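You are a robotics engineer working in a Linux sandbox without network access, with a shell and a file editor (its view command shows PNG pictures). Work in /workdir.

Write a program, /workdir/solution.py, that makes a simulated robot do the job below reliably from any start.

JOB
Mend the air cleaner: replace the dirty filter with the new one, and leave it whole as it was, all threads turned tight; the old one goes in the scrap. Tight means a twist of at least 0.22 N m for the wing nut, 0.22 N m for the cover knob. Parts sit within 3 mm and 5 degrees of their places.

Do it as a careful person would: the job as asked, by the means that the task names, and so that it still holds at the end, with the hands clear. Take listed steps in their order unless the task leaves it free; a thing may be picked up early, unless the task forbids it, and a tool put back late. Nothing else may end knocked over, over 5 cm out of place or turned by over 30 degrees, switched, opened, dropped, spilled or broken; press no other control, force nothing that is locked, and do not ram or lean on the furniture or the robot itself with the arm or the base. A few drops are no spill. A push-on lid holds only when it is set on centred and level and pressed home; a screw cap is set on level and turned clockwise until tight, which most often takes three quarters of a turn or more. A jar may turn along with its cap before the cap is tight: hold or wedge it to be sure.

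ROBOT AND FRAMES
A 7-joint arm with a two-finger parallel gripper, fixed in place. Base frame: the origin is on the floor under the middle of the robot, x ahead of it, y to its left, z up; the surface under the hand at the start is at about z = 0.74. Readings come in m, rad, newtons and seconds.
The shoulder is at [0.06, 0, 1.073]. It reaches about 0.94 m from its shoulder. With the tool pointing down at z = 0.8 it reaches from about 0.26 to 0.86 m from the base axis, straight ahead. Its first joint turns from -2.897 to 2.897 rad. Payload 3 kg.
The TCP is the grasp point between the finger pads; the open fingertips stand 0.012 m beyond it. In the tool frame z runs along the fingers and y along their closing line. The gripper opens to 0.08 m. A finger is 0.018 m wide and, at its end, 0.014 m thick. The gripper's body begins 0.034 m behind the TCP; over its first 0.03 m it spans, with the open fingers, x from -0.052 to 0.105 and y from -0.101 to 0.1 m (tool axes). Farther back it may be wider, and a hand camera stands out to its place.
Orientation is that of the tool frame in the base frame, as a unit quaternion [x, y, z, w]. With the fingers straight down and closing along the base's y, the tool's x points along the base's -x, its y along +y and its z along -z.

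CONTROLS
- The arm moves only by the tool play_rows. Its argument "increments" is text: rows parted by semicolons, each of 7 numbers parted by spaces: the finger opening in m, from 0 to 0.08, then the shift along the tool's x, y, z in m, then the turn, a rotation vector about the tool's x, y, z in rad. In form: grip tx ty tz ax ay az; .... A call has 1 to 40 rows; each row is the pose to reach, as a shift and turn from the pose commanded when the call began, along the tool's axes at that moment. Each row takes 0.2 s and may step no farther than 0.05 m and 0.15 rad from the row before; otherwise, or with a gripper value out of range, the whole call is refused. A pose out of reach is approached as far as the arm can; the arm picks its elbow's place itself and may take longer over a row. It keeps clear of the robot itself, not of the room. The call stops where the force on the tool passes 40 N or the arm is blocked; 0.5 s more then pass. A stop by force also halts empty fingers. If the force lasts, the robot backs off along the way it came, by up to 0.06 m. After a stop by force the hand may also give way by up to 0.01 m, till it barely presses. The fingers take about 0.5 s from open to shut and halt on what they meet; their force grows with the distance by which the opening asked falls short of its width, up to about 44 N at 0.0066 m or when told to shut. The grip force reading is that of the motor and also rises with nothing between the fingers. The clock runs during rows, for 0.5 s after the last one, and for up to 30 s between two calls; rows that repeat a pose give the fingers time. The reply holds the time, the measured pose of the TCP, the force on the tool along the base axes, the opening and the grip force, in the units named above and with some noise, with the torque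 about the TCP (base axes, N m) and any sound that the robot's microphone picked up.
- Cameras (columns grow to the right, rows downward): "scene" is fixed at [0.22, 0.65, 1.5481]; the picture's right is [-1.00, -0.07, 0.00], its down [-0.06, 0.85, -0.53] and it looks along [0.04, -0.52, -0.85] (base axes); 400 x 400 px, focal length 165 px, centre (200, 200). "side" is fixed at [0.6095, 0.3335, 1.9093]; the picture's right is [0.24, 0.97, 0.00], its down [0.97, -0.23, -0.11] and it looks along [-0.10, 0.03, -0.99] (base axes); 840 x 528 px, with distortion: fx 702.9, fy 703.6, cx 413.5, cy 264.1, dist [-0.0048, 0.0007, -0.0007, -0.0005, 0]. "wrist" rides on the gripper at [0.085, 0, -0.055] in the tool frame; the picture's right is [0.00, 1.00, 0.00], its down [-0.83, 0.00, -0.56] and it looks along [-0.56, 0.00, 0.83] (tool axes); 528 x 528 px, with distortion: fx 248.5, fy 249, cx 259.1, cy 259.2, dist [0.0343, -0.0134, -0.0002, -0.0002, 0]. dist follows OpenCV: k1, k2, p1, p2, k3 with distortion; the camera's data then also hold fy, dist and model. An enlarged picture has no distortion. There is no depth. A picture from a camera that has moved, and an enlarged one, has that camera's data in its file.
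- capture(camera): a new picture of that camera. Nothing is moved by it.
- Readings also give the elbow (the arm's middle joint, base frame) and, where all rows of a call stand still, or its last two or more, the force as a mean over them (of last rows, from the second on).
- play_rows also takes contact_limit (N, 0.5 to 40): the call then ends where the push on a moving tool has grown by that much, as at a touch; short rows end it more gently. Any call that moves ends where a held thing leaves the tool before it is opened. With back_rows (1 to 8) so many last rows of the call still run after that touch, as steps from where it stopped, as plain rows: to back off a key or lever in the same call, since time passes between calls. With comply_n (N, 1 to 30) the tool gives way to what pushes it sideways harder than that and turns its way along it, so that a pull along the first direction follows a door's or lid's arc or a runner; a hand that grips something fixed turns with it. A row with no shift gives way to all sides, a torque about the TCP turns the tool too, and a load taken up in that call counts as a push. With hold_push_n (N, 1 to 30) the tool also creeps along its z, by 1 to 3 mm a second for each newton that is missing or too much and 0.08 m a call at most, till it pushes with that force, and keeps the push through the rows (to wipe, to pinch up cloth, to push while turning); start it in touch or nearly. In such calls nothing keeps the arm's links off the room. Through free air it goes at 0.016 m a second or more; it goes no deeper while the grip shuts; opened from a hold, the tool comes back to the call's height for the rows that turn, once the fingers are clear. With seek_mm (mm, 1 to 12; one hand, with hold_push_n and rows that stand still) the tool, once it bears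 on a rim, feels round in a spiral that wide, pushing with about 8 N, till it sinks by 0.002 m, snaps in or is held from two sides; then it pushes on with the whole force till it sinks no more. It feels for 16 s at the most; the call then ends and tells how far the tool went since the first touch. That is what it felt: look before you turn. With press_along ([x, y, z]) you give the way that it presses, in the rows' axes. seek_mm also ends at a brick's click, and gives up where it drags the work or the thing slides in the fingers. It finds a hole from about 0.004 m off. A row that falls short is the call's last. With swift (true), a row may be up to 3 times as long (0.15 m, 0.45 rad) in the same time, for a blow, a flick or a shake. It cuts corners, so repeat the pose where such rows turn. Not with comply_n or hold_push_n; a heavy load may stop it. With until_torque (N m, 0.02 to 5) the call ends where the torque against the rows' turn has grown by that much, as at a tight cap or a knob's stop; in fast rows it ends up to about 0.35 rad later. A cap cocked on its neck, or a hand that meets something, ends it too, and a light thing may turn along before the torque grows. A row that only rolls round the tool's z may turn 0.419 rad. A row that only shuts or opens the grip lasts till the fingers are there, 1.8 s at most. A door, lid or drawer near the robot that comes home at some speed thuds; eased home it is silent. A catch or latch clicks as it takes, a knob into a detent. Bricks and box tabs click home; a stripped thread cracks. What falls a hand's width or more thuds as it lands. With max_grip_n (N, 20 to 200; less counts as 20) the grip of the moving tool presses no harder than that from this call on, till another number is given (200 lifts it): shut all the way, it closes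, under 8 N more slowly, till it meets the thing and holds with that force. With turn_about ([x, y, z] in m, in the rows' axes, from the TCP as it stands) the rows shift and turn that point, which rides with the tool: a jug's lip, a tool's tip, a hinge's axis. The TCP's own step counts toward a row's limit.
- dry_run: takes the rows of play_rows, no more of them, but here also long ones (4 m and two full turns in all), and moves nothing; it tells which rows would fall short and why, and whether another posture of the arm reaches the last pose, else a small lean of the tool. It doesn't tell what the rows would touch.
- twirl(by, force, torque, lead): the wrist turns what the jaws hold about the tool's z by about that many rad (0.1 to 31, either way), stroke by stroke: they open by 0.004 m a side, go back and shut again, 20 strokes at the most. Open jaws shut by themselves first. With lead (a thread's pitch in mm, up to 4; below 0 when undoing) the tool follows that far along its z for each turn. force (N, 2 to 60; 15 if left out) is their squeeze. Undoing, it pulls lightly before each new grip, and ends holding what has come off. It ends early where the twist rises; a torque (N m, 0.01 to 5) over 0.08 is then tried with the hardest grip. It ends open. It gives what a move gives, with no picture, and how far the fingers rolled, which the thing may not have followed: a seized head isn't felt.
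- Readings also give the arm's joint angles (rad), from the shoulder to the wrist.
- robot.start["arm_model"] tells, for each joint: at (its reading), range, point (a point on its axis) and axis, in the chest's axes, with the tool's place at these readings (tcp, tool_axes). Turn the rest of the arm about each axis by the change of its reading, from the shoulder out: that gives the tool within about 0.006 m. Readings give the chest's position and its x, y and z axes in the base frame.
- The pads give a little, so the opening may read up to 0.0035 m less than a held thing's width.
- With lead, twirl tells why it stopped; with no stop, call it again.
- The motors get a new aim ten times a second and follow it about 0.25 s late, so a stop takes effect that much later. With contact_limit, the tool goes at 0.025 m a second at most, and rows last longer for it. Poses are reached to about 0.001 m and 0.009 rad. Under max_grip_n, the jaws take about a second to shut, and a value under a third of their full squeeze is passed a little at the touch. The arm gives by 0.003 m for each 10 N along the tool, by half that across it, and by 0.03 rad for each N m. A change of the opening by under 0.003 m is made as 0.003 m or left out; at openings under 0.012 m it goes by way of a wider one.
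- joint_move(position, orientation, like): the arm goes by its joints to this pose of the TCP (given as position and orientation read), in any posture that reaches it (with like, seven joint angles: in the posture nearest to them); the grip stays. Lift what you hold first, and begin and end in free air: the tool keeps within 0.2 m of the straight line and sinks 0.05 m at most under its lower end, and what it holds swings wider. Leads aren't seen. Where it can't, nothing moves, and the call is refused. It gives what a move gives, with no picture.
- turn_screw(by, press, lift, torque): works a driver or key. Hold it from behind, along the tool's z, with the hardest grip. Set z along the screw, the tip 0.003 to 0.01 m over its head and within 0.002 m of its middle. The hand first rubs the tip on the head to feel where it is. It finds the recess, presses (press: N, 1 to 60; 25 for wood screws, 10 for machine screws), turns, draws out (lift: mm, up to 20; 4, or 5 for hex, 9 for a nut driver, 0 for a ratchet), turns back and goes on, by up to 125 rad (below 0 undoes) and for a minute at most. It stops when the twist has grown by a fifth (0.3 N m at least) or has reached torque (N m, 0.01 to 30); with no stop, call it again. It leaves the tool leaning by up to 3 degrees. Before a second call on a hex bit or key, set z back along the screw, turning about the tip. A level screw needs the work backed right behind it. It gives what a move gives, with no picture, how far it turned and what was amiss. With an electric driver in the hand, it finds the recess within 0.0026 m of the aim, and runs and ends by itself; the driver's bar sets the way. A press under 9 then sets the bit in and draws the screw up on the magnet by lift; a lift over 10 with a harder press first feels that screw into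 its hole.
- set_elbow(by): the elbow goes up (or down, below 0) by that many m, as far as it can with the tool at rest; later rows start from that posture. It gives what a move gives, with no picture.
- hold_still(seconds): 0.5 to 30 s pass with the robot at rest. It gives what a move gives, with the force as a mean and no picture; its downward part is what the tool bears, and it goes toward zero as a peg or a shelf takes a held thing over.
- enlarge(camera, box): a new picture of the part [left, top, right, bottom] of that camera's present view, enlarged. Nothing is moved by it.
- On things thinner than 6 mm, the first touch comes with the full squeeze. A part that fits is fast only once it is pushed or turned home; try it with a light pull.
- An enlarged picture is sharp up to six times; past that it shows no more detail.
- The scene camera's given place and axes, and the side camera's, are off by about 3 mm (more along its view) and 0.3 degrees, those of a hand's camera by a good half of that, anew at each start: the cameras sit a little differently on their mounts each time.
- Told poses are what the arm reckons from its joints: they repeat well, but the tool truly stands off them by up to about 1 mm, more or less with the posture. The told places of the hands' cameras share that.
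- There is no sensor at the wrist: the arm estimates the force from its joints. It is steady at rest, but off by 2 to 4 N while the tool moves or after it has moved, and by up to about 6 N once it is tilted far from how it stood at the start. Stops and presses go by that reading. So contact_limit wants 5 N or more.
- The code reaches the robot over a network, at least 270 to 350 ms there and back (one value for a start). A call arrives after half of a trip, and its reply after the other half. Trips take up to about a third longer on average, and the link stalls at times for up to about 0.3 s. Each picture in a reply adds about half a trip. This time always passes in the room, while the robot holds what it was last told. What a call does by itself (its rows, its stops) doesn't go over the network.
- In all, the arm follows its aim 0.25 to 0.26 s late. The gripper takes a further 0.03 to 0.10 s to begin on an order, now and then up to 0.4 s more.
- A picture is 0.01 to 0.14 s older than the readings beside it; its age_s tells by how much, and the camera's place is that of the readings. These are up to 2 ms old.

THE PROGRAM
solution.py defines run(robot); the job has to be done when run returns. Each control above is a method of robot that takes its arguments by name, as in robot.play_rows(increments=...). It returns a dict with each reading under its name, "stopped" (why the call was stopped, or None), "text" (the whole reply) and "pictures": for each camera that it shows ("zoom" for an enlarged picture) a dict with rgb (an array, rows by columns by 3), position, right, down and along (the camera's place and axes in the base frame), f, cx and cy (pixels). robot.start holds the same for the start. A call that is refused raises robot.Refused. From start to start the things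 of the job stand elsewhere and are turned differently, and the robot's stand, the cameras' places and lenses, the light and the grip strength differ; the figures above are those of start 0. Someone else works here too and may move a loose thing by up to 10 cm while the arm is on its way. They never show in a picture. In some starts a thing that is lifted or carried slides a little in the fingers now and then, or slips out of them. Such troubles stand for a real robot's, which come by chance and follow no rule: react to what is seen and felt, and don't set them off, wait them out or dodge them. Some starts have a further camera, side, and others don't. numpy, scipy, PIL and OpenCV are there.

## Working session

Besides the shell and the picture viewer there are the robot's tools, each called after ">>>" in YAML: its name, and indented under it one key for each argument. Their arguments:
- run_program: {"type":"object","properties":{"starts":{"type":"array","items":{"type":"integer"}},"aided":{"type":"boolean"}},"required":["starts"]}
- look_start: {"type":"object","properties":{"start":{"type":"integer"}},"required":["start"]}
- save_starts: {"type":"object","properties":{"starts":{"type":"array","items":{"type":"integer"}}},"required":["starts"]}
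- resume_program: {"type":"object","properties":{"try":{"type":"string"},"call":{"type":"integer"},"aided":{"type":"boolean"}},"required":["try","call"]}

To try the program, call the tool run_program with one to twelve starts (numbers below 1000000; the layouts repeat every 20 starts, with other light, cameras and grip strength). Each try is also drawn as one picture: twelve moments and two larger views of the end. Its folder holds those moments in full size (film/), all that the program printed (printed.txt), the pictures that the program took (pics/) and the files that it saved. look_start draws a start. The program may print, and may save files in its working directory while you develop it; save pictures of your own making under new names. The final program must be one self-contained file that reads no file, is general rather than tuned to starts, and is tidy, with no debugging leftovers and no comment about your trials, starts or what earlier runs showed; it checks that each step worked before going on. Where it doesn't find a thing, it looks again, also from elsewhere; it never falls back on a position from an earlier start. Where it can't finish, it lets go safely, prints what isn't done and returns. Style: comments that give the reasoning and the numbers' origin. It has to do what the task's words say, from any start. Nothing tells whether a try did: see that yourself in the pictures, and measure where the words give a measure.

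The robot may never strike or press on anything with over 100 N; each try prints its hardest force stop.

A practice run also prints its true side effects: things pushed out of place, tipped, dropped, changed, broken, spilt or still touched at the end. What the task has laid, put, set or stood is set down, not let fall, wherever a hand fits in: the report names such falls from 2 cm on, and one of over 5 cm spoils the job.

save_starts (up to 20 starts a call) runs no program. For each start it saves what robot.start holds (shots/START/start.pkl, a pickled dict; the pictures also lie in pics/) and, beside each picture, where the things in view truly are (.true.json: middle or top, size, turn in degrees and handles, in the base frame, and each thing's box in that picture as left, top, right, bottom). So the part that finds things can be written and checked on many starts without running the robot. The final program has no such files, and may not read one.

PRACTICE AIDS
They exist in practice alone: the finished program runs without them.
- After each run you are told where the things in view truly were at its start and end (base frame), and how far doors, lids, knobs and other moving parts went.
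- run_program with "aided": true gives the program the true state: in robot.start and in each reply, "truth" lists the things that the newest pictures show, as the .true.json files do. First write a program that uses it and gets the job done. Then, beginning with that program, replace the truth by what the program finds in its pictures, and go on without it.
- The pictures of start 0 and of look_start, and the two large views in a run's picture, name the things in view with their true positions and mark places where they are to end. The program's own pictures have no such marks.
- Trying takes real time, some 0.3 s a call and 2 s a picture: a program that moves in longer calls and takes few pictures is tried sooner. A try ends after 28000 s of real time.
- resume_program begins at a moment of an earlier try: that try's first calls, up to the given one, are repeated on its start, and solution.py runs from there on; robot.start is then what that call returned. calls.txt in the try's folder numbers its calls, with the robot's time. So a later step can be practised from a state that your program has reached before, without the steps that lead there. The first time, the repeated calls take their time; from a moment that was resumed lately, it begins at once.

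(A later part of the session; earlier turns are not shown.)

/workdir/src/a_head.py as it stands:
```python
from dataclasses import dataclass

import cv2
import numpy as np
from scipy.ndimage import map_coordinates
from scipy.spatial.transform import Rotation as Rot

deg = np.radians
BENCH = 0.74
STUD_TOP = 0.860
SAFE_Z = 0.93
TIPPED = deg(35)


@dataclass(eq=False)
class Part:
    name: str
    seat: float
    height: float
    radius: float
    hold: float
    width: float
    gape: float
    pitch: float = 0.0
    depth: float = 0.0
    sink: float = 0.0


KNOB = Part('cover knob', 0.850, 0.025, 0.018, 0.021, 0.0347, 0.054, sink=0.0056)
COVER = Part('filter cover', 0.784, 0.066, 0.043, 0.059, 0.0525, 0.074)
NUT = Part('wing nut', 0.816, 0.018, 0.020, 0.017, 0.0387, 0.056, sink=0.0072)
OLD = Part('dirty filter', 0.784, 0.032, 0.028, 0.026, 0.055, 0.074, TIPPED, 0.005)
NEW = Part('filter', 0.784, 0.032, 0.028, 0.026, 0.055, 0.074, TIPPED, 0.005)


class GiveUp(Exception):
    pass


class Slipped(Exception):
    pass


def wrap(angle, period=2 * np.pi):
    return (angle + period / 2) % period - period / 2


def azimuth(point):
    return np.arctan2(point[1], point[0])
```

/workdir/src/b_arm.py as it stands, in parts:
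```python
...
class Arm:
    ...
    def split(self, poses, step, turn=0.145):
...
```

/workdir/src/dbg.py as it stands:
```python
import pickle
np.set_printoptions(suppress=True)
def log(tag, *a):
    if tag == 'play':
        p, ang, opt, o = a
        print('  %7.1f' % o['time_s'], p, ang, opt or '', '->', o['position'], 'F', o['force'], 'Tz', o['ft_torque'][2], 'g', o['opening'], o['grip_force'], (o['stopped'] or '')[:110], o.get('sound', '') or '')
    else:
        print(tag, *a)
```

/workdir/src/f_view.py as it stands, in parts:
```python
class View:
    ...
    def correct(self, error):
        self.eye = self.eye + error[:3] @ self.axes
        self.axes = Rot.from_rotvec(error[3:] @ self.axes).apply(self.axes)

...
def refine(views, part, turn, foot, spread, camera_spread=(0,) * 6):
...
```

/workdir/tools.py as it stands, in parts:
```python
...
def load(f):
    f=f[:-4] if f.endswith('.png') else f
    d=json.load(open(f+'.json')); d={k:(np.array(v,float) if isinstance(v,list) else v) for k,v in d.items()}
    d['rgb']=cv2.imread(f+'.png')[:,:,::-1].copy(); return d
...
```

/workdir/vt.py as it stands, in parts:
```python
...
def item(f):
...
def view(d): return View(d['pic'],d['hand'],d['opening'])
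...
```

```bash
cd /workdir && cat src/c_truth.py src/d_job.py
```

```text
class Eyes:
    n = 0
    def __init__(self, arm):
        self.arm, self.robot = arm, arm.robot
    def shot(self, tag, point=None, size=0.05):
        if point is None:
            o = self.robot.capture(camera='wrist'); pic = o['pictures']['wrist']
        else:
            q = attitude(self.arm.pose).inv().apply(point - self.arm.pose[:3]) - [0.085, 0, -0.055]
            z = q @ [-0.56, 0, 0.83]; u = 259 + 248.5 * q[1] / z; v = 259 + 248.5 * (q @ [-0.83, 0, -0.56]) / z
            h = np.clip(248.5 * size / z, 44, 260); u, v = np.clip([u, v], h, 527 - h)
            o = self.robot.enlarge(camera='wrist', box=[int(u - h), int(v - h), int(u - h) + int(2 * h), int(v - h) + int(2 * h)]); pic = o['pictures']['zoom']
        Eyes.n += 1
        pickle.dump(dict(tag=tag, pic=pic, truth=o['truth'], hand=self.arm.measured(), opening=self.arm.reading['opening']), open('d%03d_%s.pkl' % (Eyes.n, tag.replace(' ', '-')), 'wb'))
        return {t['name']: t for t in o['truth']}
    def truth(self, name, T):
        if name not in T:
            for cam in ('scene', 'side'):
                try: T = {t['name']: t for t in self.robot.capture(camera=cam)['truth']}
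                except self.robot.Refused: continue
                if name in T: break
        t = T.get(name); print('TRUTH', t)
        if t is None: return None
        return np.r_[t.get('centre', t.get('top'))[:2], t.get('foot_top_z', [0])[0], deg(t['yaw'] + 90), deg(t.get('tilt', 0))]
    def look(self, part, tag, foot):
        return self.truth(part.name, self.shot(tag + ' ' + part.name, foot[:3] + [0, 0, part.height / 2], 1.3 * part.radius + 0.016))


class Job:
    def __init__(self, robot):
        self.arm = Arm(robot)
        self.eyes = Eyes(self.arm)
        self.fitted = [OLD, NUT, COVER, KNOB]
        self.lying = {}

    def point(self, ahead, left, z):
        return Rot.from_euler('z', self.heading).apply([ahead, left, 0]) + np.r_[self.stud, z]

    def on_stud(self, z):
        return np.r_[self.stud, z]

    def obstacles(self, but=None):
        round_ = np.zeros(2)
        things = [(self.stud, 0, round_, 0.047, 0.791), (self.stud, 0, round_, 0.004, STUD_TOP),
                  (self.point(0.175, 0, 0), 0, round_, 0.10, 0.885),
                  (self.point(0.155, -0.03, 0), self.heading, np.array([0.10, 0.11]), 0.0, 0.80),
                  (self.point(0.175, -0.12, 0), self.heading, np.array([0.06, 0.06]), 0.0, 0.87),
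                  (self.point(0.30, 0.36, 0), self.heading, np.array([0.19, 0.25]), 0.0, 1.0),
                  (self.tray, self.tray[3], np.array([0.06, 0.075]), 0.0, 0.771)]
        things += [(self.stud, 0, round_, part.radius, part.seat + part.height) for part in self.fitted]
        return things + [(at, 0, round_, part.radius, at[2] + part.height) for part, at in self.lying.items() if part is not but]

    def grip_pose(self, part, foot, yaw, pitch):
        return hand_pose(foot[:3] + [0, 0, part.hold], yaw, pitch, depth=part.depth)

    def find_cleaner(self):
        at = self.eyes.truth(KNOB.name, self.eyes.shot('start'))
        self.stud, self.heading = at[:2], at[3]
        self.tray = np.r_[self.point(0, -0.225, 0.744), self.heading]
        self.survey()
        for yaw in (0, 180):
            self.arm.travel(hand_pose(self.on_stud(0.92), self.heading + deg(yaw)))
            at = self.eyes.look(KNOB, 'seated', self.on_stud(KNOB.seat))
        self.stud = at[:2]

    def survey(self):
        self.arm.travel(hand_pose(self.point(-0.23, 0, 1.02), self.heading), grip=0.08)
        T = self.eyes.shot('survey')
        for part in [NEW, KNOB, COVER, NUT]:
            if part not in self.fitted:
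                self.lying[part] = self.eyes.truth(part.name, T)

    def free_spot(self, part):
        spots = [self.point(u, v, BENCH) for u in np.arange(-0.23, -0.02, 0.02) for v in np.arange(-0.34, 0.35, 0.02)]
        things = self.obstacles(part)
        def cost(spot):
            room = clearance(spot[None], things)
            return np.linalg.norm(spot[:2] - self.stud) + 8 * max(0, 0.13 - room) + 8 * max(0, 0.42 - np.hypot(*spot[:2]))
        return min(spots, key=cost)

    def plan_grip(self, part, foot, pitches, yaws):
        points, things = hand_points(part.gape), self.obstacles(part)
        plans = []
        for pitch in pitches:
            for yaw in yaws:
                turn = yaw - azimuth(foot)
                if deg(-100) <= turn <= deg(150 if pitch else 185):
                    pose = self.grip_pose(part, foot, yaw, pitch)
                    room = clearance(attitude(pose).apply(points) + pose[:3], things)
                    cost = 1000 * max(0, 0.01 - room) + 10 * max(0, 0.03 - room) + 3 * (pitch != part.pitch) + 0.1 * abs(yaw - self.work_yaw(part))
                    plans.append((cost, room, pose))
        for cost, room, pose in sorted(plans, key=lambda plan: plan[0])[:8]:
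            if self.arm.can_reach(pose):
                log('grip', part.name, 'room %.3f' % room)
                return pose
        raise GiveUp('no grip reaches the ' + part.name)

    def work_yaw(self, part):
        return self.heading + deg({KNOB: 0, COVER: 0, NUT: 0}.get(part, 150))

    def yaws(self, part, at):
        return at[3] + np.pi * np.arange(-2, 3) if part is NUT else self.heading + deg(np.arange(-120, 200, 15))

    def pick(self, part):
        arm = self.arm
        for _ in range(4):
            at = self.lying[part]
            pose = self.plan_grip(part, at, {part.pitch, 0.0, TIPPED}, self.yaws(part, at))
            arm.travel(raised(pose, 0.045), grip=part.gape)
            seen = self.eyes.look(part, 'bench', at)
            if seen is None or np.linalg.norm(seen[:2] - at[:2]) > 0.02:
                log('MOVED', part.name)
                self.survey()
                continue
            if seen[4] > 0.1:
                raise GiveUp('toppled ' + part.name)
            pose[:2] += seen[:2] - at[:2]
            self.lying[part] = seen
            arm.go(raised(pose, 0.022))
            if not arm.feel(pose) and arm.shut_on(part):
                del self.lying[part]
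                self.carried = attitude(pose).inv().apply(seen[:3] - pose[:3])
                if pose[4] == part.pitch:
                    return
                self.park(part)
            else:
                arm.release(part.gape)
                self.survey()
        raise GiveUp('the %s could not be picked up' % part.name)

    def set_down(self, part, spot, yaw):
        arm = self.arm
        pose = np.r_[0, 0, 0, yaw, arm.pose[4], 0]
        pose[:3] = spot[:3] - attitude(pose).apply(self.carried)
        arm.travel(raised(pose, 0.05), height=0.87 + part.hold)
        self.eyes.look(part, 'held', arm.pose[:3] + attitude(arm.pose).apply(self.carried))
        arm.go(raised(pose, 0.012))
        touched = arm.feel(raised(pose, -0.008))
        log('set down', part.name, touched, 'at %.4f' % (arm.pose[2] - pose[2]))
        arm.release(part.gape)
        arm.go(raised(pose, 0.045))
        self.lying[part] = self.eyes.look(part, 'bench', spot)

    def park(self, part):
        spot = self.free_spot(part)
        pose = self.plan_grip(part, spot, [self.arm.pose[4]], self.heading + deg(np.arange(-120, 200, 15)))
        self.set_down(part, spot, pose[3])

    def lift_off(self, part):
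        arm = self.arm
        self.fitted.remove(part)
        self.carried = np.array([0, 0, part.depth]) - attitude(arm.pose).inv().apply([0, 0, part.hold])
        foot = arm.pose[:3] + attitude(arm.pose).apply(self.carried)
        self.eyes.look(part, 'held', foot)
        arm.go(raised(arm.pose, STUD_TOP + 0.01 - foot[2]), step=0.01)

    def take_plain(self, part):
        arm = self.arm
        pose = self.grip_pose(part, self.on_stud(part.seat), self.work_yaw(part), part.pitch)
        arm.travel(raised(pose, 0.045), grip=part.gape)
        self.eyes.look(part, 'seated', self.on_stud(part.seat))
        arm.go(raised(pose, 0.022))
        if arm.feel(pose) or not arm.shut_on(part):
            raise GiveUp('the %s could not be gripped' % part.name)
        self.lift_off(part)

    def is_fast(self):
        start = self.arm.pose
        fast = self.arm.feel(raised(start, 0.005))
        if fast:
            self.arm.move(start)
        return fast

    def knob_pose(self, rise, turn):
        return self.grip_pose(KNOB, self.on_stud(KNOB.seat + rise), azimuth(self.stud) + deg(turn), 0.0)

    def take_knob(self):
        arm = self.arm
        arm.travel(self.knob_pose(0.022, -80), grip=KNOB.gape)
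        if arm.feel(self.knob_pose(0, -80)):
            raise GiveUp('blocked over the knob')
        for stroke in range(20):
            if not arm.shut_on(KNOB, 200 if stroke == 0 else 30):
                raise GiveUp('the knob could not be gripped')
            arm.roll(deg(240), 0.0)
            if not self.is_fast():
                return self.lift_off(KNOB)
            arm.held = None
            arm.roll(deg(-240), 0.046)
            arm.go(self.knob_pose(min((stroke + 1) * 0.00067, KNOB.sink), -80))
        raise GiveUp('the knob does not come off')

    def nut_pose(self, rise, turn):
        lean = deg(8) * np.clip(1.41 * np.sin(deg(turn)), -1, 1)
        return hand_pose(self.on_stud(0.830 + rise), self.heading + deg(turn), lean=lean, depth=0.006)

    def nut_swing(self, rise, turn, **options):
        now = np.degrees(self.arm.pose[3] - self.heading)
        turns = np.linspace(now, turn, 2 + int(abs(turn - now) / (16 if options.get('swift') else 8)))
        return self.arm.move(self.arm.pose, *[self.nut_pose(rise, t) for t in turns[1:]], **options)

    def nut_stroke(self, rise, way, **options):
        end = 150 if way > 0 else -50
        start = self.wings - way * 62
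        start += 180 * np.round((end - way * 180 - start) / 180 + way * 0.35)
        if self.nut_swing(rise, start, grip=NUT.gape, swift=True):
            raise GiveUp('blocked at the wing nut')
        stopped = self.nut_swing(rise, end, grip=0.028, **options)
        pushed = np.degrees(self.arm.pose[3] - self.heading) + way * 41
        self.wings = pushed if way * (pushed - start) > 62 else self.wings
        return stopped

    def take_nut(self):
        arm = self.arm
        arm.travel(self.nut_pose(0.05, 0), grip=NUT.gape)
        seen = self.eyes.look(NUT, 'seated', self.on_stud(NUT.seat))
        self.wings = np.degrees(wrap(seen[3] - self.heading, np.pi))
        arm.go(self.nut_pose(0.025, 0))
        if arm.feel(self.nut_pose(0, 0)):
            raise GiveUp('blocked over the wing nut')
        for stroke in range(1, 25):
            rise = min(stroke * 0.000625, NUT.sink)
            if self.nut_stroke(rise, 1):
                raise GiveUp('the wing nut is stuck')
            if stroke >= 13:
                turn = wrap(self.wings, 180)
                self.nut_swing(rise, turn, grip=NUT.gape)
                arm.go(self.grip_pose(NUT, self.on_stud(NUT.seat + rise), self.heading + deg(turn), 0.0))
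                if arm.shut_on(NUT, 25) and not self.is_fast():
                    return self.lift_off(NUT)
                arm.release(NUT.gape)
        raise GiveUp('the wing nut does not come off')

    def thread_on(self, part, yaw):
        arm = self.arm
        def pose_for(z):
            pose = np.r_[0, 0, 0, yaw, part.pitch, 0]
            pose[:3] = self.on_stud(z) - attitude(pose).apply(self.carried)
            return pose
        for _ in range(4):
            arm.travel(pose_for(STUD_TOP + 0.008), height=0.868 + part.hold)
            hand = arm.measured()
            seen = self.eyes.look(part, 'held', hand[:3] + attitude(hand).apply(self.carried))
            now = attitude(hand).inv().apply(seen[:3] - hand[:3])
            log('in hand', part.name, np.round((now - self.carried) * 1000, 1), 'tilt', np.degrees(seen[4]))
            self.carried = now
            arm.go(pose_for(STUD_TOP + 0.004))
            home = pose_for(part.seat + part.sink)
            for _ in range(3):
                arm.feel(raised(home, -0.004))
                log('down', part.name, 'over home by %.4f' % (arm.pose[2] - home[2]))
                if arm.pose[2] < home[2] + 0.002:
                    return
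                arm.move(arm.pose, arm.pose, arm.pose, hold_push_n=8, seek_mm=4,
                         press_along=list(attitude(arm.pose).inv().apply([0, 0, -1])))
                print(arm.reading['text'].replace('\n', ' | ')[-400:])
                arm.pose = arm.measured()
                home[:2] = arm.pose[:2]
        raise GiveUp('the %s does not go on' % part.name)

    def fit_plain(self, part):
        self.pick(part)
        self.thread_on(part, self.work_yaw(part))
        self.arm.release(part.gape)
        self.fitted.append(part)
        self.arm.go(raised(self.arm.pose, 0.045))
        self.eyes.look(part, 'seated', self.on_stud(part.seat))

    def is_tight(self, nudge, opening):
        arm = self.arm
        grip = arm.grip
        arm.move(grip=opening)
        bias = arm.reading['ft_torque'][2]
        arm.move(grip=grip)
        twists = [0]
        for _ in range(8):
            nudge()
            twists.append(arm.reading['ft_torque'][2] - bias)
            log('twist', np.round(twists, 2))
            if min(twists[-2:]) > 0.45:
                return True
        return False

    def fit_nut(self):
        arm = self.arm
        self.pick(NUT)
        self.thread_on(NUT, self.heading + deg(45))
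        for _ in range(3):
            arm.move(raised(arm.pose, -0.001))
            arm.roll(deg(-80), 0.0)
            if self.is_fast():
                break
            arm.roll(deg(80), 0.0)
            arm.feel(raised(arm.pose, -0.01))
        else:
            raise GiveUp('the thread of the wing nut does not catch')
        self.wings = np.degrees(arm.pose[3] - self.heading)
        arm.release(NUT.gape)
        self.fitted.append(NUT)
        for stroke in range(1, 20):
            rise = max(NUT.sink - stroke * 0.000625, 0)
            if self.nut_stroke(rise, -1, until_torque=0.5):
                tight = self.is_tight(lambda: self.nut_swing(rise, np.degrees(arm.pose[3] - self.heading) - 7), NUT.gape)
                self.wings = np.degrees(arm.pose[3] - self.heading) - 41
                if tight:
                    arm.move(grip=NUT.gape)
                    arm.go(raised(arm.pose, 0.05))
                    self.eyes.look(NUT, 'seated', self.on_stud(NUT.seat))
                    return
        raise GiveUp('the wing nut does not get tight')

    def fit_knob(self):
        arm = self.arm
        self.pick(KNOB)
        self.thread_on(KNOB, azimuth(self.stud) + deg(160))
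        for _ in range(3):
            arm.move(raised(arm.pose, -0.001))
            arm.roll(deg(-240), 0.0)
            if self.is_fast():
                break
            arm.roll(deg(240), 0.0)
            arm.feel(raised(arm.pose, -0.01))
        else:
            raise GiveUp('the thread of the knob does not catch')
        arm.held = None
        self.fitted.append(KNOB)
        for stroke in range(1, 16):
            arm.roll(self.knob_pose(0, 160)[3] - arm.pose[3], 0.046)
            arm.go(self.knob_pose(max(KNOB.sink - (stroke + 0.5) * 0.00067, 0), 160))
            if arm.roll(deg(-200), 0.0, until_torque=0.5, max_grip_n=200) and self.is_tight(lambda: arm.roll(deg(-7), 0.0), 0.046):
                arm.move(grip=KNOB.gape)
                arm.go(raised(arm.pose, 0.045))
                self.eyes.look(KNOB, 'seated', self.on_stud(KNOB.seat))
                return
        raise GiveUp('the knob does not get tight')

    def scrap_old(self):
        self.set_down(OLD, self.tray[:3], self.heading + deg(135))

    def step(self, *actions):
        for attempt in range(3):
            try:
                for action in actions:
                    action()
                return
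            except Slipped:
                part, self.arm.held = self.arm.held, None
                print('SLIPPED', part.name, self.arm.reading['text'].replace('\n', ' | '))
                self.arm.robot.hold_still(seconds=2)
                self.eyes.truth(part.name, self.eyes.shot('slipped'))
                self.arm.go(raised(self.arm.pose, 0.05))
                self.survey()
                if len(actions) > 1:
                    return

    def run(self):
        self.find_cleaner()
        self.step(self.take_knob, lambda: self.park(KNOB))
        self.step(lambda: self.take_plain(COVER), lambda: self.park(COVER))
        self.step(self.take_nut, lambda: self.park(NUT))
        self.step(lambda: self.take_plain(OLD), self.scrap_old)
        self.step(lambda: self.fit_plain(NEW))
        self.step(self.fit_nut)
        self.step(lambda: self.fit_plain(COVER))
        self.step(self.fit_knob)
        self.arm.go(raised(self.arm.pose, 0.1))


def run(robot):
    try:
        Job(robot).run()
        print('DONE')
    except GiveUp as reason:
        print('NOT DONE', reason)
```

```bash
cd /workdir && cat src/e_shapes.py src/f_view.py vt.py tune.py dm.py lg.py
```

```text
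def ring(radius, z, x=0.0, y=0.0):
    angle = np.linspace(0, 2 * np.pi, 48, endpoint=False)
    return np.c_[x + radius * np.cos(angle), y + radius * np.sin(angle), np.full(48, z)] / 1000


def lathe(*profile, x=0.0, y=0.0):
    return np.vstack([ring(radius, z, x, y) for radius, z in profile])


def wing(side, corners, half):
    return np.array([[x, side * y, z] for y, z in corners for x in (-half, half)]) / 1000


def knob_shape(rl=5.0, rc=12.6, core=15.0, z0=12.5, z1=24.8, ch=1.2, neck=8.0):
    solids = [lathe((neck, 0), (neck, z0)), lathe((core - ch, z0), (core, z0 + ch), (core, z1 - ch), (core - ch, z1))]
    solids += [lathe((rl - ch, z0), (rl, z0 + ch), (rl, z1 - ch), (rl - ch, z1), x=rc * np.cos(a), y=rc * np.sin(a)) for a in deg(np.arange(0, 360, 60))]
    return solids, []


def cover_shape(r0=42.5, r1=42.0, z1=34.0, r2=26.3, z2=45.0, r3=26.0, z3=65.0, ch=1.0):
    return [lathe((r0, 0), (r1, z1), (r2, z2)), lathe((r2, z2), (r3, z3 - ch), (r3 - ch, z3))], []


def filter_shape(r=28.0, h=31.5, z0=0.5, hole=4.7, zh=32.0):
    return [lathe((r, z0), (r, h))], [(ring(hole, zh), (0, 0, 1))]


def nut_shape(r=8.0, h=8.0, ro=7.6, ri=4.6, half=1.5, y0=6.0, za=8.0, y1=15.5, z1=18.0, y2=20.0, z2=16.0, z3=11.0, y4=13.0, z4=3.0, z5=1.0):
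    top = [(y0, za), (y1, z1), (y2, z2)]
    solids = [lathe((r, 0), (r, h))] + [wing(side, top + [(y2, z3), (y4, z4), (y0, z5)], half) for side in (-1, 1)]
    flats = [(ring(ro, h), (0, 0, 1)), (ring(ri, h), (0, 0, 1))]
    flats += [(wing(side, top[i:i + 2], half), (0, 0, 1)) for side in (-1, 1) for i in (0, 1)]
    return solids, flats


class View:
    def __init__(self, picture, hand=None, opening=0.08):
        self.rgb, self.f = picture['rgb'], float(picture['f'])
        self.centre = np.array([picture['cx'], picture['cy']], float)
        if 'dist' in picture:
            lens = np.array([[self.f, 0, self.centre[0]], [0, picture['fy'], self.centre[1]], [0, 0, 1]])
            plain = np.array([[self.f, 0, self.centre[0]], [0, self.f, self.centre[1]], [0, 0, 1]])
            self.rgb = cv2.undistort(np.ascontiguousarray(self.rgb), lens, np.array(picture['dist'], float), None, plain)
        self.eye = np.array(picture['position'], float)
        self.axes = np.array([picture['right'], picture['down'], picture['along']], float)
        self.free = np.ones(self.rgb.shape[:2], np.uint8)
        if hand is not None:
            for side in (-1, 1):
                finger = [[x * wide, side * (opening / 2 + y), z] for x in (-1, 1)
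                          for wide, y, z in ((0.0105, -0.001, 0.0135), (0.0105, 0.016, 0.0135), (0.012, -0.001, -0.034), (0.016, 0.035, -0.034))]
                corners = self.project(attitude(hand).apply(finger) + hand[:3])
                cv2.fillConvexPoly(self.free, cv2.convexHull(np.int32(corners)), 0)

    def correct(self, error):
        self.eye = self.eye + error[:3] @ self.axes
        self.axes = Rot.from_rotvec(error[3:] @ self.axes).apply(self.axes)

    def project(self, points):
        local = (np.atleast_2d(points) - self.eye) @ self.axes.T
        return self.centre + self.f * local[:, :2] / local[:, 2:]

    def at_height(self, pixel, z):
        ray = np.r_[(np.asarray(pixel) - self.centre) / self.f, 1] @ self.axes
        return self.eye + ray * (z - self.eye[2]) / ray[2]

    def slopes(self, weights):
        red, green, blue = np.moveaxis(cv2.GaussianBlur(self.rgb.astype(np.float32), (0, 0), 1.3), 2, 0)
        total = red + green + blue + 40
        layers = np.dstack([np.log(total), (red - blue) / total, (green - blue) / total]) * np.float32(weights)
        return [cv2.Sobel(layers, cv2.CV_32F, dx, 1 - dx) / 8 * self.free[..., None] for dx in (1, 0)]

    def outline(self, shape, turn, foot, step=5.0):
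        solids, flats = shape
        pieces = solids + [points for points, normal in flats
                           if np.dot(turn.apply(normal), self.eye - turn.apply(points[0]) - foot) > 0.03]
        hulls, samples = [], []
        for points in pieces:
            points = turn.apply(points) + foot
            pixels = self.project(points)
            order = cv2.convexHull(np.float32(pixels), returnPoints=False)[:, 0]
            points, pixels = points[order], pixels[order]
            sides = np.roll(pixels, -1, 0) - pixels
            lengths = np.linalg.norm(sides, axis=1) + 1e-9
            normals = sides[:, ::-1] * [1, -1] / lengths[:, None]
            hulls.append((normals, (pixels * normals).sum(1)))
            ends = np.r_[0, np.cumsum(lengths)]
            along = np.arange(step / 2, ends[-1], step)
            i = np.searchsorted(ends, along, 'right') - 1
            share = ((along - ends[i]) / lengths[i])[:, None]
            samples.append(np.c_[points[i] + share * (np.roll(points, -1, 0) - points)[i], pixels[i] + share * sides[i], normals[i]])
        for k in range(len(solids)):
            for normals, offsets in hulls[:k] + hulls[k + 1:len(solids)]:
                outside = samples[k][:, 3:5] + 0.5 * samples[k][:, 5:]
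                samples[k] = samples[k][(outside @ normals.T - offsets).max(1) > 0]
        samples = np.vstack(samples)
        samples = samples[map_coordinates(self.free, samples[:, [4, 3]].T, order=0) > 0]
        return samples[:, :3], samples[:, 3:5], samples[:, 5:]


def edge_offsets(slopes, pixels, normals, reach):
    steps = np.arange(-reach, reach + 0.1, 0.5)
    x, y = np.float32(pixels[:, None] + steps[:, None] * normals[:, None]).transpose(2, 0, 1)
    gx, gy = (cv2.remap(slope, x, y, cv2.INTER_LINEAR) for slope in slopes)
    nx, ny = normals.T[:, :, None, None]
    across = np.linalg.norm(gx * nx + gy * ny, axis=2) - 0.7 * np.linalg.norm(gy * nx - gx * ny, axis=2)
    peak = np.zeros_like(across)
    peak[:, 1:-1] = np.where((across[:, 1:-1] >= across[:, :-2]) & (across[:, 1:-1] >= across[:, 2:]), across[:, 1:-1], 0)
    best = np.argmax(peak * np.exp(-(steps / reach) ** 2), axis=1)
    return steps[best], np.clip(peak[np.arange(len(best)), best] / EDGE, 0, 1)

EDGE = 0.025

def refine(views, part, turn, foot, spread, camera_spread=(0,) * 6):
    spread = np.r_[spread, camera_spread]
    slopes = [view.slopes(part.layers) for view in views]
    total = np.zeros(12)
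    for reach in (12, 12, 8, 6, 4, 3, 3):
        middle = foot + turn.apply([0, 0, part.height / 2])
        rows, offsets, weights = [], [], []
        for view, slope in zip(views, slopes):
            points, pixels, normals = view.outline(part.shape, turn, foot)
            if len(points) < 20:
                return 0.0, turn, foot, total[6:]
            offset, weight = edge_offsets(slope, pixels, normals, reach)
            local = (points - view.eye) @ view.axes.T
            pull = np.c_[normals * view.f, -((pixels - view.centre) * normals).sum(1)] / local[:, 2:]
            world = pull @ view.axes
            rows.append(np.c_[world, np.cross(points - middle, world), -pull, -np.cross(local, pull)] * spread)
            offsets.append(offset)
            weights.append(weight)
        rows, offsets, weights = np.vstack(rows), np.concatenate(offsets), np.concatenate(weights)
        change, scaled = np.zeros(12), total / np.maximum(spread, 1e-9)
        for _ in range(4):
            trust = 0.15 * weights / (1 + ((offsets - rows @ change) / (0.3 * reach)) ** 2)
            change = np.linalg.solve(rows.T @ (rows * trust[:, None]) + np.eye(12), rows.T @ (trust * offsets) - scaled)
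        score = np.mean(weights * np.exp(-((offsets - rows @ change) / 2.0) ** 2))
        change *= spread
        total += change
        turn = Rot.from_rotvec(change[3:6]) * turn
        foot = middle + change[:3] - turn.apply([0, 0, part.height / 2])
        for view in views:
            view.correct(change[6:])
    return score, turn, foot, total[6:]

import glob,pickle,numpy as np,cv2,sys
src=''.join(open('/workdir/src/'+f).read() for f in ('a_head.py','dbg.py','b_arm.py','e_shapes.py','f_view.py'))
exec(src)
from dm import sheet
PARTS={p.name:p for p in (KNOB,COVER,NUT,OLD,NEW)}
MAKE={KNOB:knob_shape,COVER:cover_shape,NUT:nut_shape,OLD:filter_shape,NEW:filter_shape}
for p,l in ((KNOB,(0,1,3)),(COVER,(1,1,0)),(NUT,(1,1.5,0)),(OLD,(.3,2,0)),(NEW,(.3,2,0))): p.layers=l; p.shape=MAKE[p]()
def item(f):
    d=pickle.load(open(f,'rb')); kind,name=d['tag'].split(' ',1); part=PARTS[name]
    t=[t for t in d['truth'] if t['name']==name]
    if not t: return None
    t=t[0]; d.update(kind=kind,part=part,t=t,file=f)
    z=np.mean(t['foot_top_z'])-part.height/2
    if kind=='bench' and part is not OLD: z=.74
    if kind=='seated': z=part.seat
    d['foot']=np.r_[t['centre'][:2],z]; d['turn']=Rot.from_euler('z',deg(t['yaw']+90)); return d
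def view(d): return View(d['pic'],d['hand'],d['opening'])
def draw(v,part,turn,foot,txt='',gain=1.2):
    im=np.clip(v.rgb[:,:,::-1]*gain,0,255).astype(np.uint8).copy()
    for u in v.outline(part.shape,turn,foot)[1]: cv2.circle(im,(int(u[0]*16),int(u[1]*16)),14,(0,255,0),-1,cv2.LINE_AA,4)
    cv2.putText(im,txt,(3,16),0,.55,(255,255,255),1); return im
from vt import *
import inspect,os
cv2.setNumThreads(1)
from scipy.optimize import minimize
name=sys.argv[1]; fixed=dict((k,float(v)) for k,v in (a.split('=') for a in sys.argv[2:]))
part=PARTS[name]; make=MAKE[part]
D=[d for d in (item(f) for f in sorted(glob.glob('runs/02[01]_start*/d*_*-%s.pkl'%name.replace(' ','-')))) if d and d['part'] is part and d['t']['tilt']<3]
if part is COVER: D=[d for d in D if d['kind']!='seated']
D=D[::max(1,len(D)//16)]
for d in D:
    d['v']=view(d); sl=d['v'].slopes(part.layers); d['v'].slopes=lambda w,sl=sl: sl
    s,d['turn'],d['foot'],_=refine([d['v']],part,d['turn'],d['foot'],[.003,.003,.003,.005,.005,.1]); d['s']=s
D=[d for d in D if d['s']>.35]
P={k:v.default for k,v in inspect.signature(make).parameters.items()}; P.update(fixed); keys=[k for k in P if k not in fixed]
def f():
    part.shape=make(**P)
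    return np.mean([refine([d['v']],part,d['turn'],d['foot'],[.01,.01,.01,.003,.003,.1])[0] for d in D])
best=f(); print(len(D),best)
for step in (.6,.3,.3,.15):
    for k in keys:
        for sg in (1,-1):
            moved=False
            while True:
                P[k]+=sg*step; s=f()
                if s>best+.0005: best=s; moved=True
                else: P[k]-=sg*step; break
            if moved: break
    part.shape=make(**P)
    for d in D: _,d['turn'],d['foot'],_=refine([d['v']],part,d['turn'],d['foot'],[.01,.01,.01,.003,.003,.1])
    best=f(); print(name,step,round(best,3),{k:round(v,2) for k,v in P.items()},flush=True)
import sys,pickle,glob,cv2,numpy as np
def sheet(ims,ncol,size,out='v.png'):
    ims=[cv2.resize(i,(size,size),interpolation=cv2.INTER_AREA) if i.shape[0]!=size else i for i in ims]
    ims+= [np.zeros_like(ims[0])]*(-len(ims)%ncol)
    cv2.imwrite(out,np.vstack([np.hstack(ims[i:i+ncol]) for i in range(0,len(ims),ncol)]))
if __name__=='__main__':
    ncol,size=int(sys.argv[1]),int(sys.argv[2]); ims=[]
    for f in sys.argv[3:]:
        d=pickle.load(open(f,'rb')); im=cv2.resize(d['pic']['rgb'][:,:,::-1].copy(),(size,size),interpolation=cv2.INTER_AREA)
        cv2.putText(im,f.split('_start')[1][:-4],(3,12),0,.4,(0,255,0),1); ims.append(im)
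    sheet(ims,ncol,size)
import sys,re
for l in open(sys.argv[1]):
    l=l.rstrip()
    l=l.replace('the force on the tool changed by as much as was asked; the commanded pose now lies on the r','CONTACT').replace('the torque grew by the amount asked; the commanded pose is now the measured one','TORQUE').replace('stopped in ','').replace("'",'').replace('contact_limit','cl').replace('until_torque','ut').replace('max_grip_n','mg')
    l=re.sub(r', size: \[[^\]]*\]','',l); l=re.sub(r' +',' ',l)
    print(l[:230])
```

```bash
cd /workdir && ls runs/021_start2/ && python3 dm.py 7 220 runs/021_start2/d*.pkl
```

```text
calls.txt
d001_start.pkl
d002_survey.pkl
d003_seated-cover-knob.pkl
d004_seated-cover-knob.pkl
d005_held-cover-knob.pkl
d006_held-cover-knob.pkl
d007_bench-cover-knob.pkl
d008_seated-filter-cover.pkl
d009_held-filter-cover.pkl
d010_held-filter-cover.pkl
d011_bench-filter-cover.pkl
d012_seated-wing-nut.pkl
d013_held-wing-nut.pkl
d014_held-wing-nut.pkl
d015_bench-wing-nut.pkl
d016_seated-dirty-filter.pkl
d017_held-dirty-filter.pkl
d018_held-dirty-filter.pkl
d019_bench-dirty-filter.pkl
d020_bench-filter.pkl
d021_held-filter.pkl
d022_seated-filter.pkl
d023_bench-wing-nut.pkl
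d024_held-wing-nut.pkl
d025_seated-wing-nut.pkl
d026_bench-filter-cover.pkl
d027_held-filter-cover.pkl
d028_seated-filter-cover.pkl
d029_bench-cover-knob.pkl
d030_held-cover-knob.pkl
d031_seated-cover-knob.pkl
film
film.png
pics
printed.txt
solution.py
```

View /workdir/v.png

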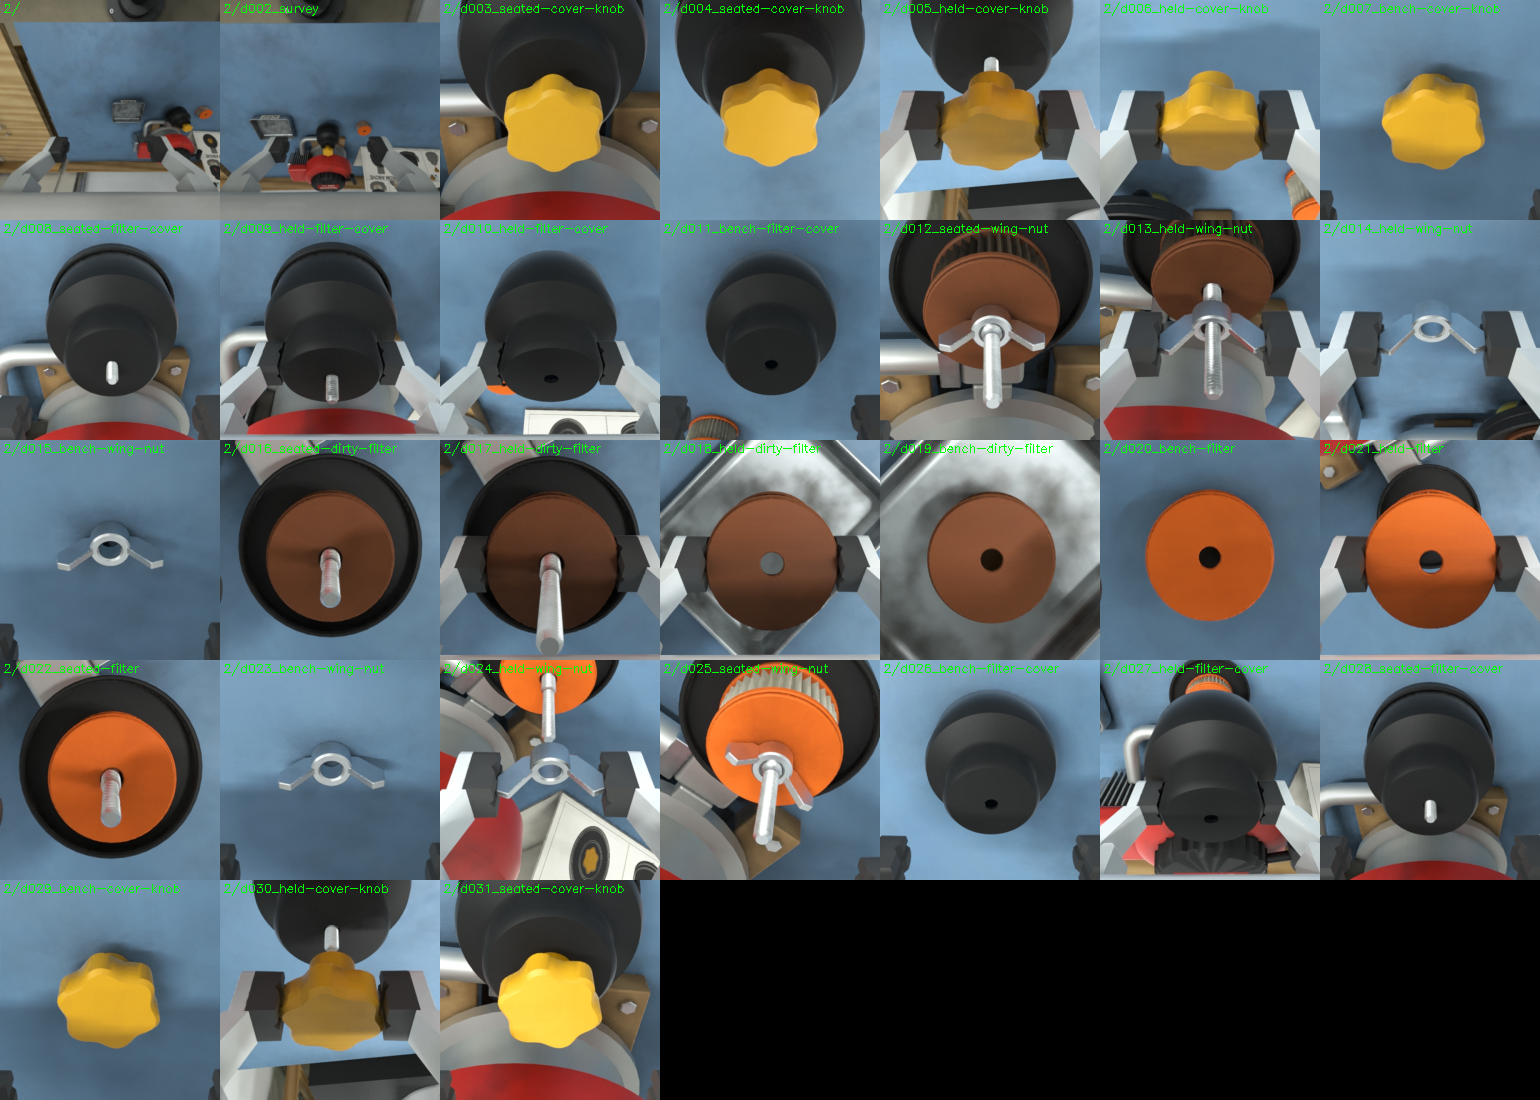

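```bash
cd /workdir && python3 - <<'E'
import re
s=open('src/e_shapes.py').read()
s=s.replace("rl=5.0, rc=12.6, core=15.0, z0=12.5, z1=24.8, ch=1.2, neck=8.0","rl=5.15, rc=12.45, core=15.15, z0=12.8, z1=25.0, ch=1.5, neck=8.45")
s=s.replace("r0=42.5, r1=42.0, z1=34.0, r2=26.3, z2=45.0, r3=26.0, z3=65.0, ch=1.0","r0=44.3, r1=43.8, z1=33.85, r2=27.05, z2=45.0, r3=25.25, z3=66.0, ch=1.0")
s=s.replace("r=28.0, h=31.5, z0=0.5, hole=4.7, zh=32.0","r=28.0, h=30.9, z0=0.5, hole=4.25, zh=33.2")
s=s.replace("r=8.0, h=8.0, ro=7.6, ri=4.6, half=1.5, y0=6.0, za=8.0, y1=15.5, z1=18.0, y2=20.0, z2=16.0, z3=11.0, y4=13.0, z4=3.0, z5=1.0","r=8.0, h=8.75, ro=7.6, ri=5.2, half=1.65, y0=6.9, za=8.45, y1=15.35, z1=18.0, y2=20.0, z2=16.75, z3=10.85, y4=11.8, z4=2.4, z5=0.4")
open('src/e_shapes.py','w').write(s)
E
cat > scale.py <<'E'
from vt import *
from scipy.optimize import least_squares
R=[]
for f in sorted(glob.glob('runs/02[01]_start*/d*_*-*.pkl')):
    d=item(f)
    if not d or d['t']['tilt']>2 or (d['part'] is COVER and d['kind']=='seated'): continue
    v=view(d); s,turn,foot,_=refine([v],d['part'],d['turn'],d['foot'],[.01,.01,.01,.003,.003,.1])
    if s<.5: continue
    h=d['part'].height*.7
    R.append((f.split('/')[1],d['part'].name if d['part'] is not OLD else 'filter',d['kind'],v.axes@(foot+[0,0,h]-v.eye),v.axes@(d['foot']+[0,0,h]-v.eye),s,f))
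runs=sorted({r[0] for r in R}); names=sorted({r[1] for r in R})
def res(x):
    out=[]
    for run,name,kind,est,tr,s,f in R:
        e=x[4+6*runs.index(run):][:6]; sc=1+x[names.index(name)]
        out.append((Rot.from_rotvec(e[3:]).apply(est*sc)+e[:3]-tr)*1000)
    return np.array(out)
def f(x): return np.r_[(res(x)/[.5,.5,1]).ravel(), (x[4:].reshape(-1,6)/[.001,.001,.002,.003,.003,.003]).ravel()]
x=least_squares(f,np.zeros(4+6*len(runs)),loss='soft_l1').x
print(dict(zip(names,x[:4].round(4)))); print(np.round(x[4:].reshape(-1,6)*1000,1))
E=res(x)
for n in names:
    for k in ('seated','held','bench'):
        i=[j for j,r in enumerate(R) if r[1]==n and r[2]==k]
        if i: print(n,k,len(i),E[i].mean(0).round(2),E[i].std(0).round(2),'score',np.mean([R[j][5] for j in i]).round(2),'dist',np.mean([R[j][4][2] for j in i]).round(3))
print(item(R[0][6])['t'])
E
python3 scale.py
```

```text
{'cover knob': np.float64(0.0265), 'filter': np.float64(0.0026), 'filter cover': np.float64(-0.0142), 'wing nut': np.float64(-0.0207)}
[[-0.  -0.5  2.5 -1.5 -0.3  0.7]
 [-1.3 -0.3  2.  -1.7 -1.5 -1.2]
 [-0.5  1.   1.6 -1.4  0.1  0.5]
 [ 1.5 -1.6  0.2 -0.6  1.4  0.3]
 [-0.3 -0.4 -2.8 -0.5  0.2 -0.1]
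 [-0.9  0.1  0.5 -1.9 -1.4 -0.3]
 [-0.4 -0.1  0.7 -0.4 -1.4 -1.3]]
cover knob seated 18 [-0.09 -0.33 -1.02] [0.53 0.23 0.52] score 0.74 dist 0.136
cover knob held 18 [-0.17  0.34  0.74] [0.66 0.34 0.35] score 0.67 dist 0.096
cover knob bench 11 [-0.24 -0.08  0.14] [0.43 0.23 0.17] score 0.79 dist 0.134
filter seated 10 [-0.18 -0.28 -0.6 ] [0.43 0.54 0.37] score 0.91 dist 0.146
filter held 15 [-0.1  -0.17  0.2 ] [0.46 0.61 0.97] score 0.76 dist 0.101
filter bench 11 [ 0.21 -0.5  -0.68] [0.72 2.03 6.58] score 0.93 dist 0.145
filter cover held 18 [-0.01  0.37 -0.44] [0.34 0.33 0.29] score 0.78 dist 0.104
filter cover bench 14 [-0.02  0.18  0.23] [0.33 0.59 1.1 ] score 0.74 dist 0.141
wing nut seated 10 [ 0.23 -0.01 -0.15] [0.19 0.27 0.34] score 0.75 dist 0.14
wing nut held 11 [ 0.11 -0.07 -0.1 ] [0.28 0.36 0.42] score 0.73 dist 0.096
wing nut bench 9 [ 0.29 -0.1   0.29] [0.21 0.46 0.31] score 0.78 dist 0.134
{'name': 'cover knob', 'centre': [0.513, 0.583, 0.862], 'size': [0.036, 0.036, 0.025], 'yaw': -45.0, 'tilt': 0, 'foot_top_z': [0.85, 0.875]}
```

```bash
cd /workdir && cat >> scale.py <<'E'
pickle.dump({run:x[4+6*i:][:6] for i,run in enumerate(runs)},open('camerr.pkl','wb'))
E
python3 scale.py >/dev/null && python3 - <<'E'
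s=open('/workdir/tune.py').read()
s=s.replace("d['v']=view(d); sl","d['v']=view(d); e=CE[d['file'].split('/')[1]]; d['v'].correct(e); sl")
s=s.replace("name=sys.argv[1]","CE=pickle.load(open('camerr.pkl','rb'))\nname=sys.argv[1]")
s=s.replace("s,d['turn'],d['foot'],_=refine([d['v']],part,d['turn'],d['foot'],[.003,.003,.003,.005,.005,.1]); d['s']=s","s,d['turn'],_,_=refine([d['v']],part,d['turn'],d['foot'],[.003,.003,.003,.005,.005,.1]); d['s']=s")
s=s.replace("[.01,.01,.01,.003,.003,.1])[0]","[.0002,.0002,.00005,.003,.003,.1])[0]")
s=s.replace("    for d in D: _,d['turn'],d['foot'],_=refine([d['v']],part,d['turn'],d['foot'],[.01,.01,.01,.003,.003,.1])\n","")
s=s.replace("if part is COVER:","D=[d for d in D if d['kind']!='held']\nif part is COVER:")
open('/workdir/tune2.py','w').write(s)
E
nproc; (python3 tune2.py "cover knob" z1=25 | tail -1 & python3 tune2.py "filter cover" z3=66 | tail -1 & python3 tune2.py "wing nut" z1=18 | tail -1 & python3 tune2.py "filter" | tail -1; wait)
```

```text
2
filter 0.15 0.643 {'r': 28.0, 'h': 30.6, 'z0': 0.8, 'hole': 4.25, 'zh': 32.6}
filter cover 0.15 0.712 {'r0': 43.4, 'r1': 42.9, 'z1': 34.6, 'r2': 27.05, 'z2': 45.0, 'r3': 24.35, 'z3': 66.0, 'ch': 0.4}
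cover knob 0.15 0.715 {'rl': 5.75, 'rc': 12.45, 'core': 15.6, 'z0': 12.65, 'z1': 25.0, 'ch': 1.5, 'neck': 9.05}
wing nut 0.15 0.77 {'r': 7.55, 'h': 9.05, 'ro': 7.45, 'ri': 5.05, 'half': 1.65, 'y0': 6.6, 'za': 8.45, 'y1': 15.05, 'z1': 18.0, 'y2': 19.7, 'z2': 16.6, 'z3': 11.15, 'y4': 11.05, 'z4': 2.4, 'z5': 1.3}
```

```bash
cd /workdir && python3 - <<'E'
s=open('src/e_shapes.py').read()
s=s.replace("rl=5.15, rc=12.45, core=15.15, z0=12.8, z1=25.0, ch=1.5, neck=8.45","rl=5.6, rc=12.5, core=15.6, z0=12.7, z1=25.0, ch=1.5, neck=9.0")
s=s.replace("r0=44.3, r1=43.8, z1=33.85, r2=27.05, z2=45.0, r3=25.25, z3=66.0, ch=1.0","r0=43.5, r1=43.0, z1=34.5, r2=27.0, z2=45.0, r3=24.5, z3=66.0, ch=0.5")
s=s.replace("r=28.0, h=30.9, z0=0.5, hole=4.25, zh=33.2","r=28.0, h=31.0, z0=0.7, hole=4.25, zh=32.5")
s=s.replace("r=8.0, h=8.75, ro=7.6, ri=5.2, half=1.65, y0=6.9, za=8.45, y1=15.35, z1=18.0, y2=20.0, z2=16.75, z3=10.85, y4=11.8, z4=2.4, z5=0.4","r=7.6, h=9.0, ro=7.5, ri=5.0, half=1.6, y0=6.6, za=8.5, y1=15.0, z1=18.0, y2=19.7, z2=16.6, z3=11.1, y4=11.1, z4=2.4, z5=1.2")
open('src/e_shapes.py','w').write(s)
E
python3 scale.py; python3 dm.py 4 390 runs/021_start{2,3,7,11,14,18}/d002*.pkl runs/020_start1/d002*.pkl runs/021_start11/d029*.pkl; ls runs/021_start11/d0[23]*
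```

```text
{'cover knob': np.float64(0.0008), 'filter': np.float64(0.0025), 'filter cover': np.float64(-0.0015), 'wing nut': np.float64(0.0006)}
[[-0.  -0.5  2.5 -1.5 -0.3  0.7]
 [-1.3 -0.2  1.9 -1.4 -1.4 -1. ]
 [-0.5  1.   1.5 -1.4  0.1  0.5]
 [ 1.5 -1.5 -0.1  0.4  1.3  0.3]
 [-0.3 -0.3 -2.9 -0.4  0.2 -0.1]
 [-0.8  0.2  0.2 -0.7 -1.5 -0.3]
 [-0.4 -0.1  0.6 -0.6 -1.2 -1.3]]
cover knob seated 18 [-0.08 -0.24 -0.93] [0.54 0.22 0.49] score 0.77 dist 0.136
cover knob held 18 [-0.19  0.36  0.42] [0.66 0.32 0.33] score 0.75 dist 0.096
cover knob bench 11 [-0.25  0.02  0.26] [0.43 0.26 0.24] score 0.83 dist 0.134
filter seated 10 [-0.17 -0.28 -0.62] [0.43 0.56 0.39] score 0.91 dist 0.146
filter held 15 [-0.09 -0.15  0.19] [0.47 0.63 0.99] score 0.76 dist 0.101
filter bench 11 [ 0.23 -0.52 -0.74] [0.75 2.11 6.71] score 0.93 dist 0.145
filter cover held 18 [-0.02  0.16 -0.44] [0.35 0.33 0.3 ] score 0.77 dist 0.104
filter cover bench 14 [-0.02  0.31  0.89] [0.34 0.8  1.71] score 0.74 dist 0.141
wing nut seated 9 [ 0.2  -0.06 -0.3 ] [0.15 0.27 0.25] score 0.76 dist 0.141
wing nut held 12 [ 0.12 -0.04  0.07] [0.26 0.39 0.36] score 0.73 dist 0.096
wing nut bench 9 [ 0.3  -0.15  0.27] [0.2  0.46 0.26] score 0.8 dist 0.134
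{'name': 'cover knob', 'centre': [0.513, 0.583, 0.862], 'size': [0.036, 0.036, 0.025], 'yaw': -45.0, 'tilt': 0, 'foot_top_z': [0.85, 0.875]}
runs/021_start11/d020_bench-filter.pkl
runs/021_start11/d021_held-filter.pkl
runs/021_start11/d022_seated-filter.pkl
runs/021_start11/d023_bench-wing-nut.pkl
runs/021_start11/d024_held-wing-nut.pkl
runs/021_start11/d025_seated-wing-nut.pkl
runs/021_start11/d026_bench-filter-cover.pkl
runs/021_start11/d027_slipped.pkl
runs/021_start11/d028_survey.pkl
runs/021_start11/d029_bench-filter-cover.pkl
runs/021_start11/d030_slipped.pkl
runs/021_start11/d031_survey.pkl
runs/021_start11/d032_bench-filter-cover.pkl
```

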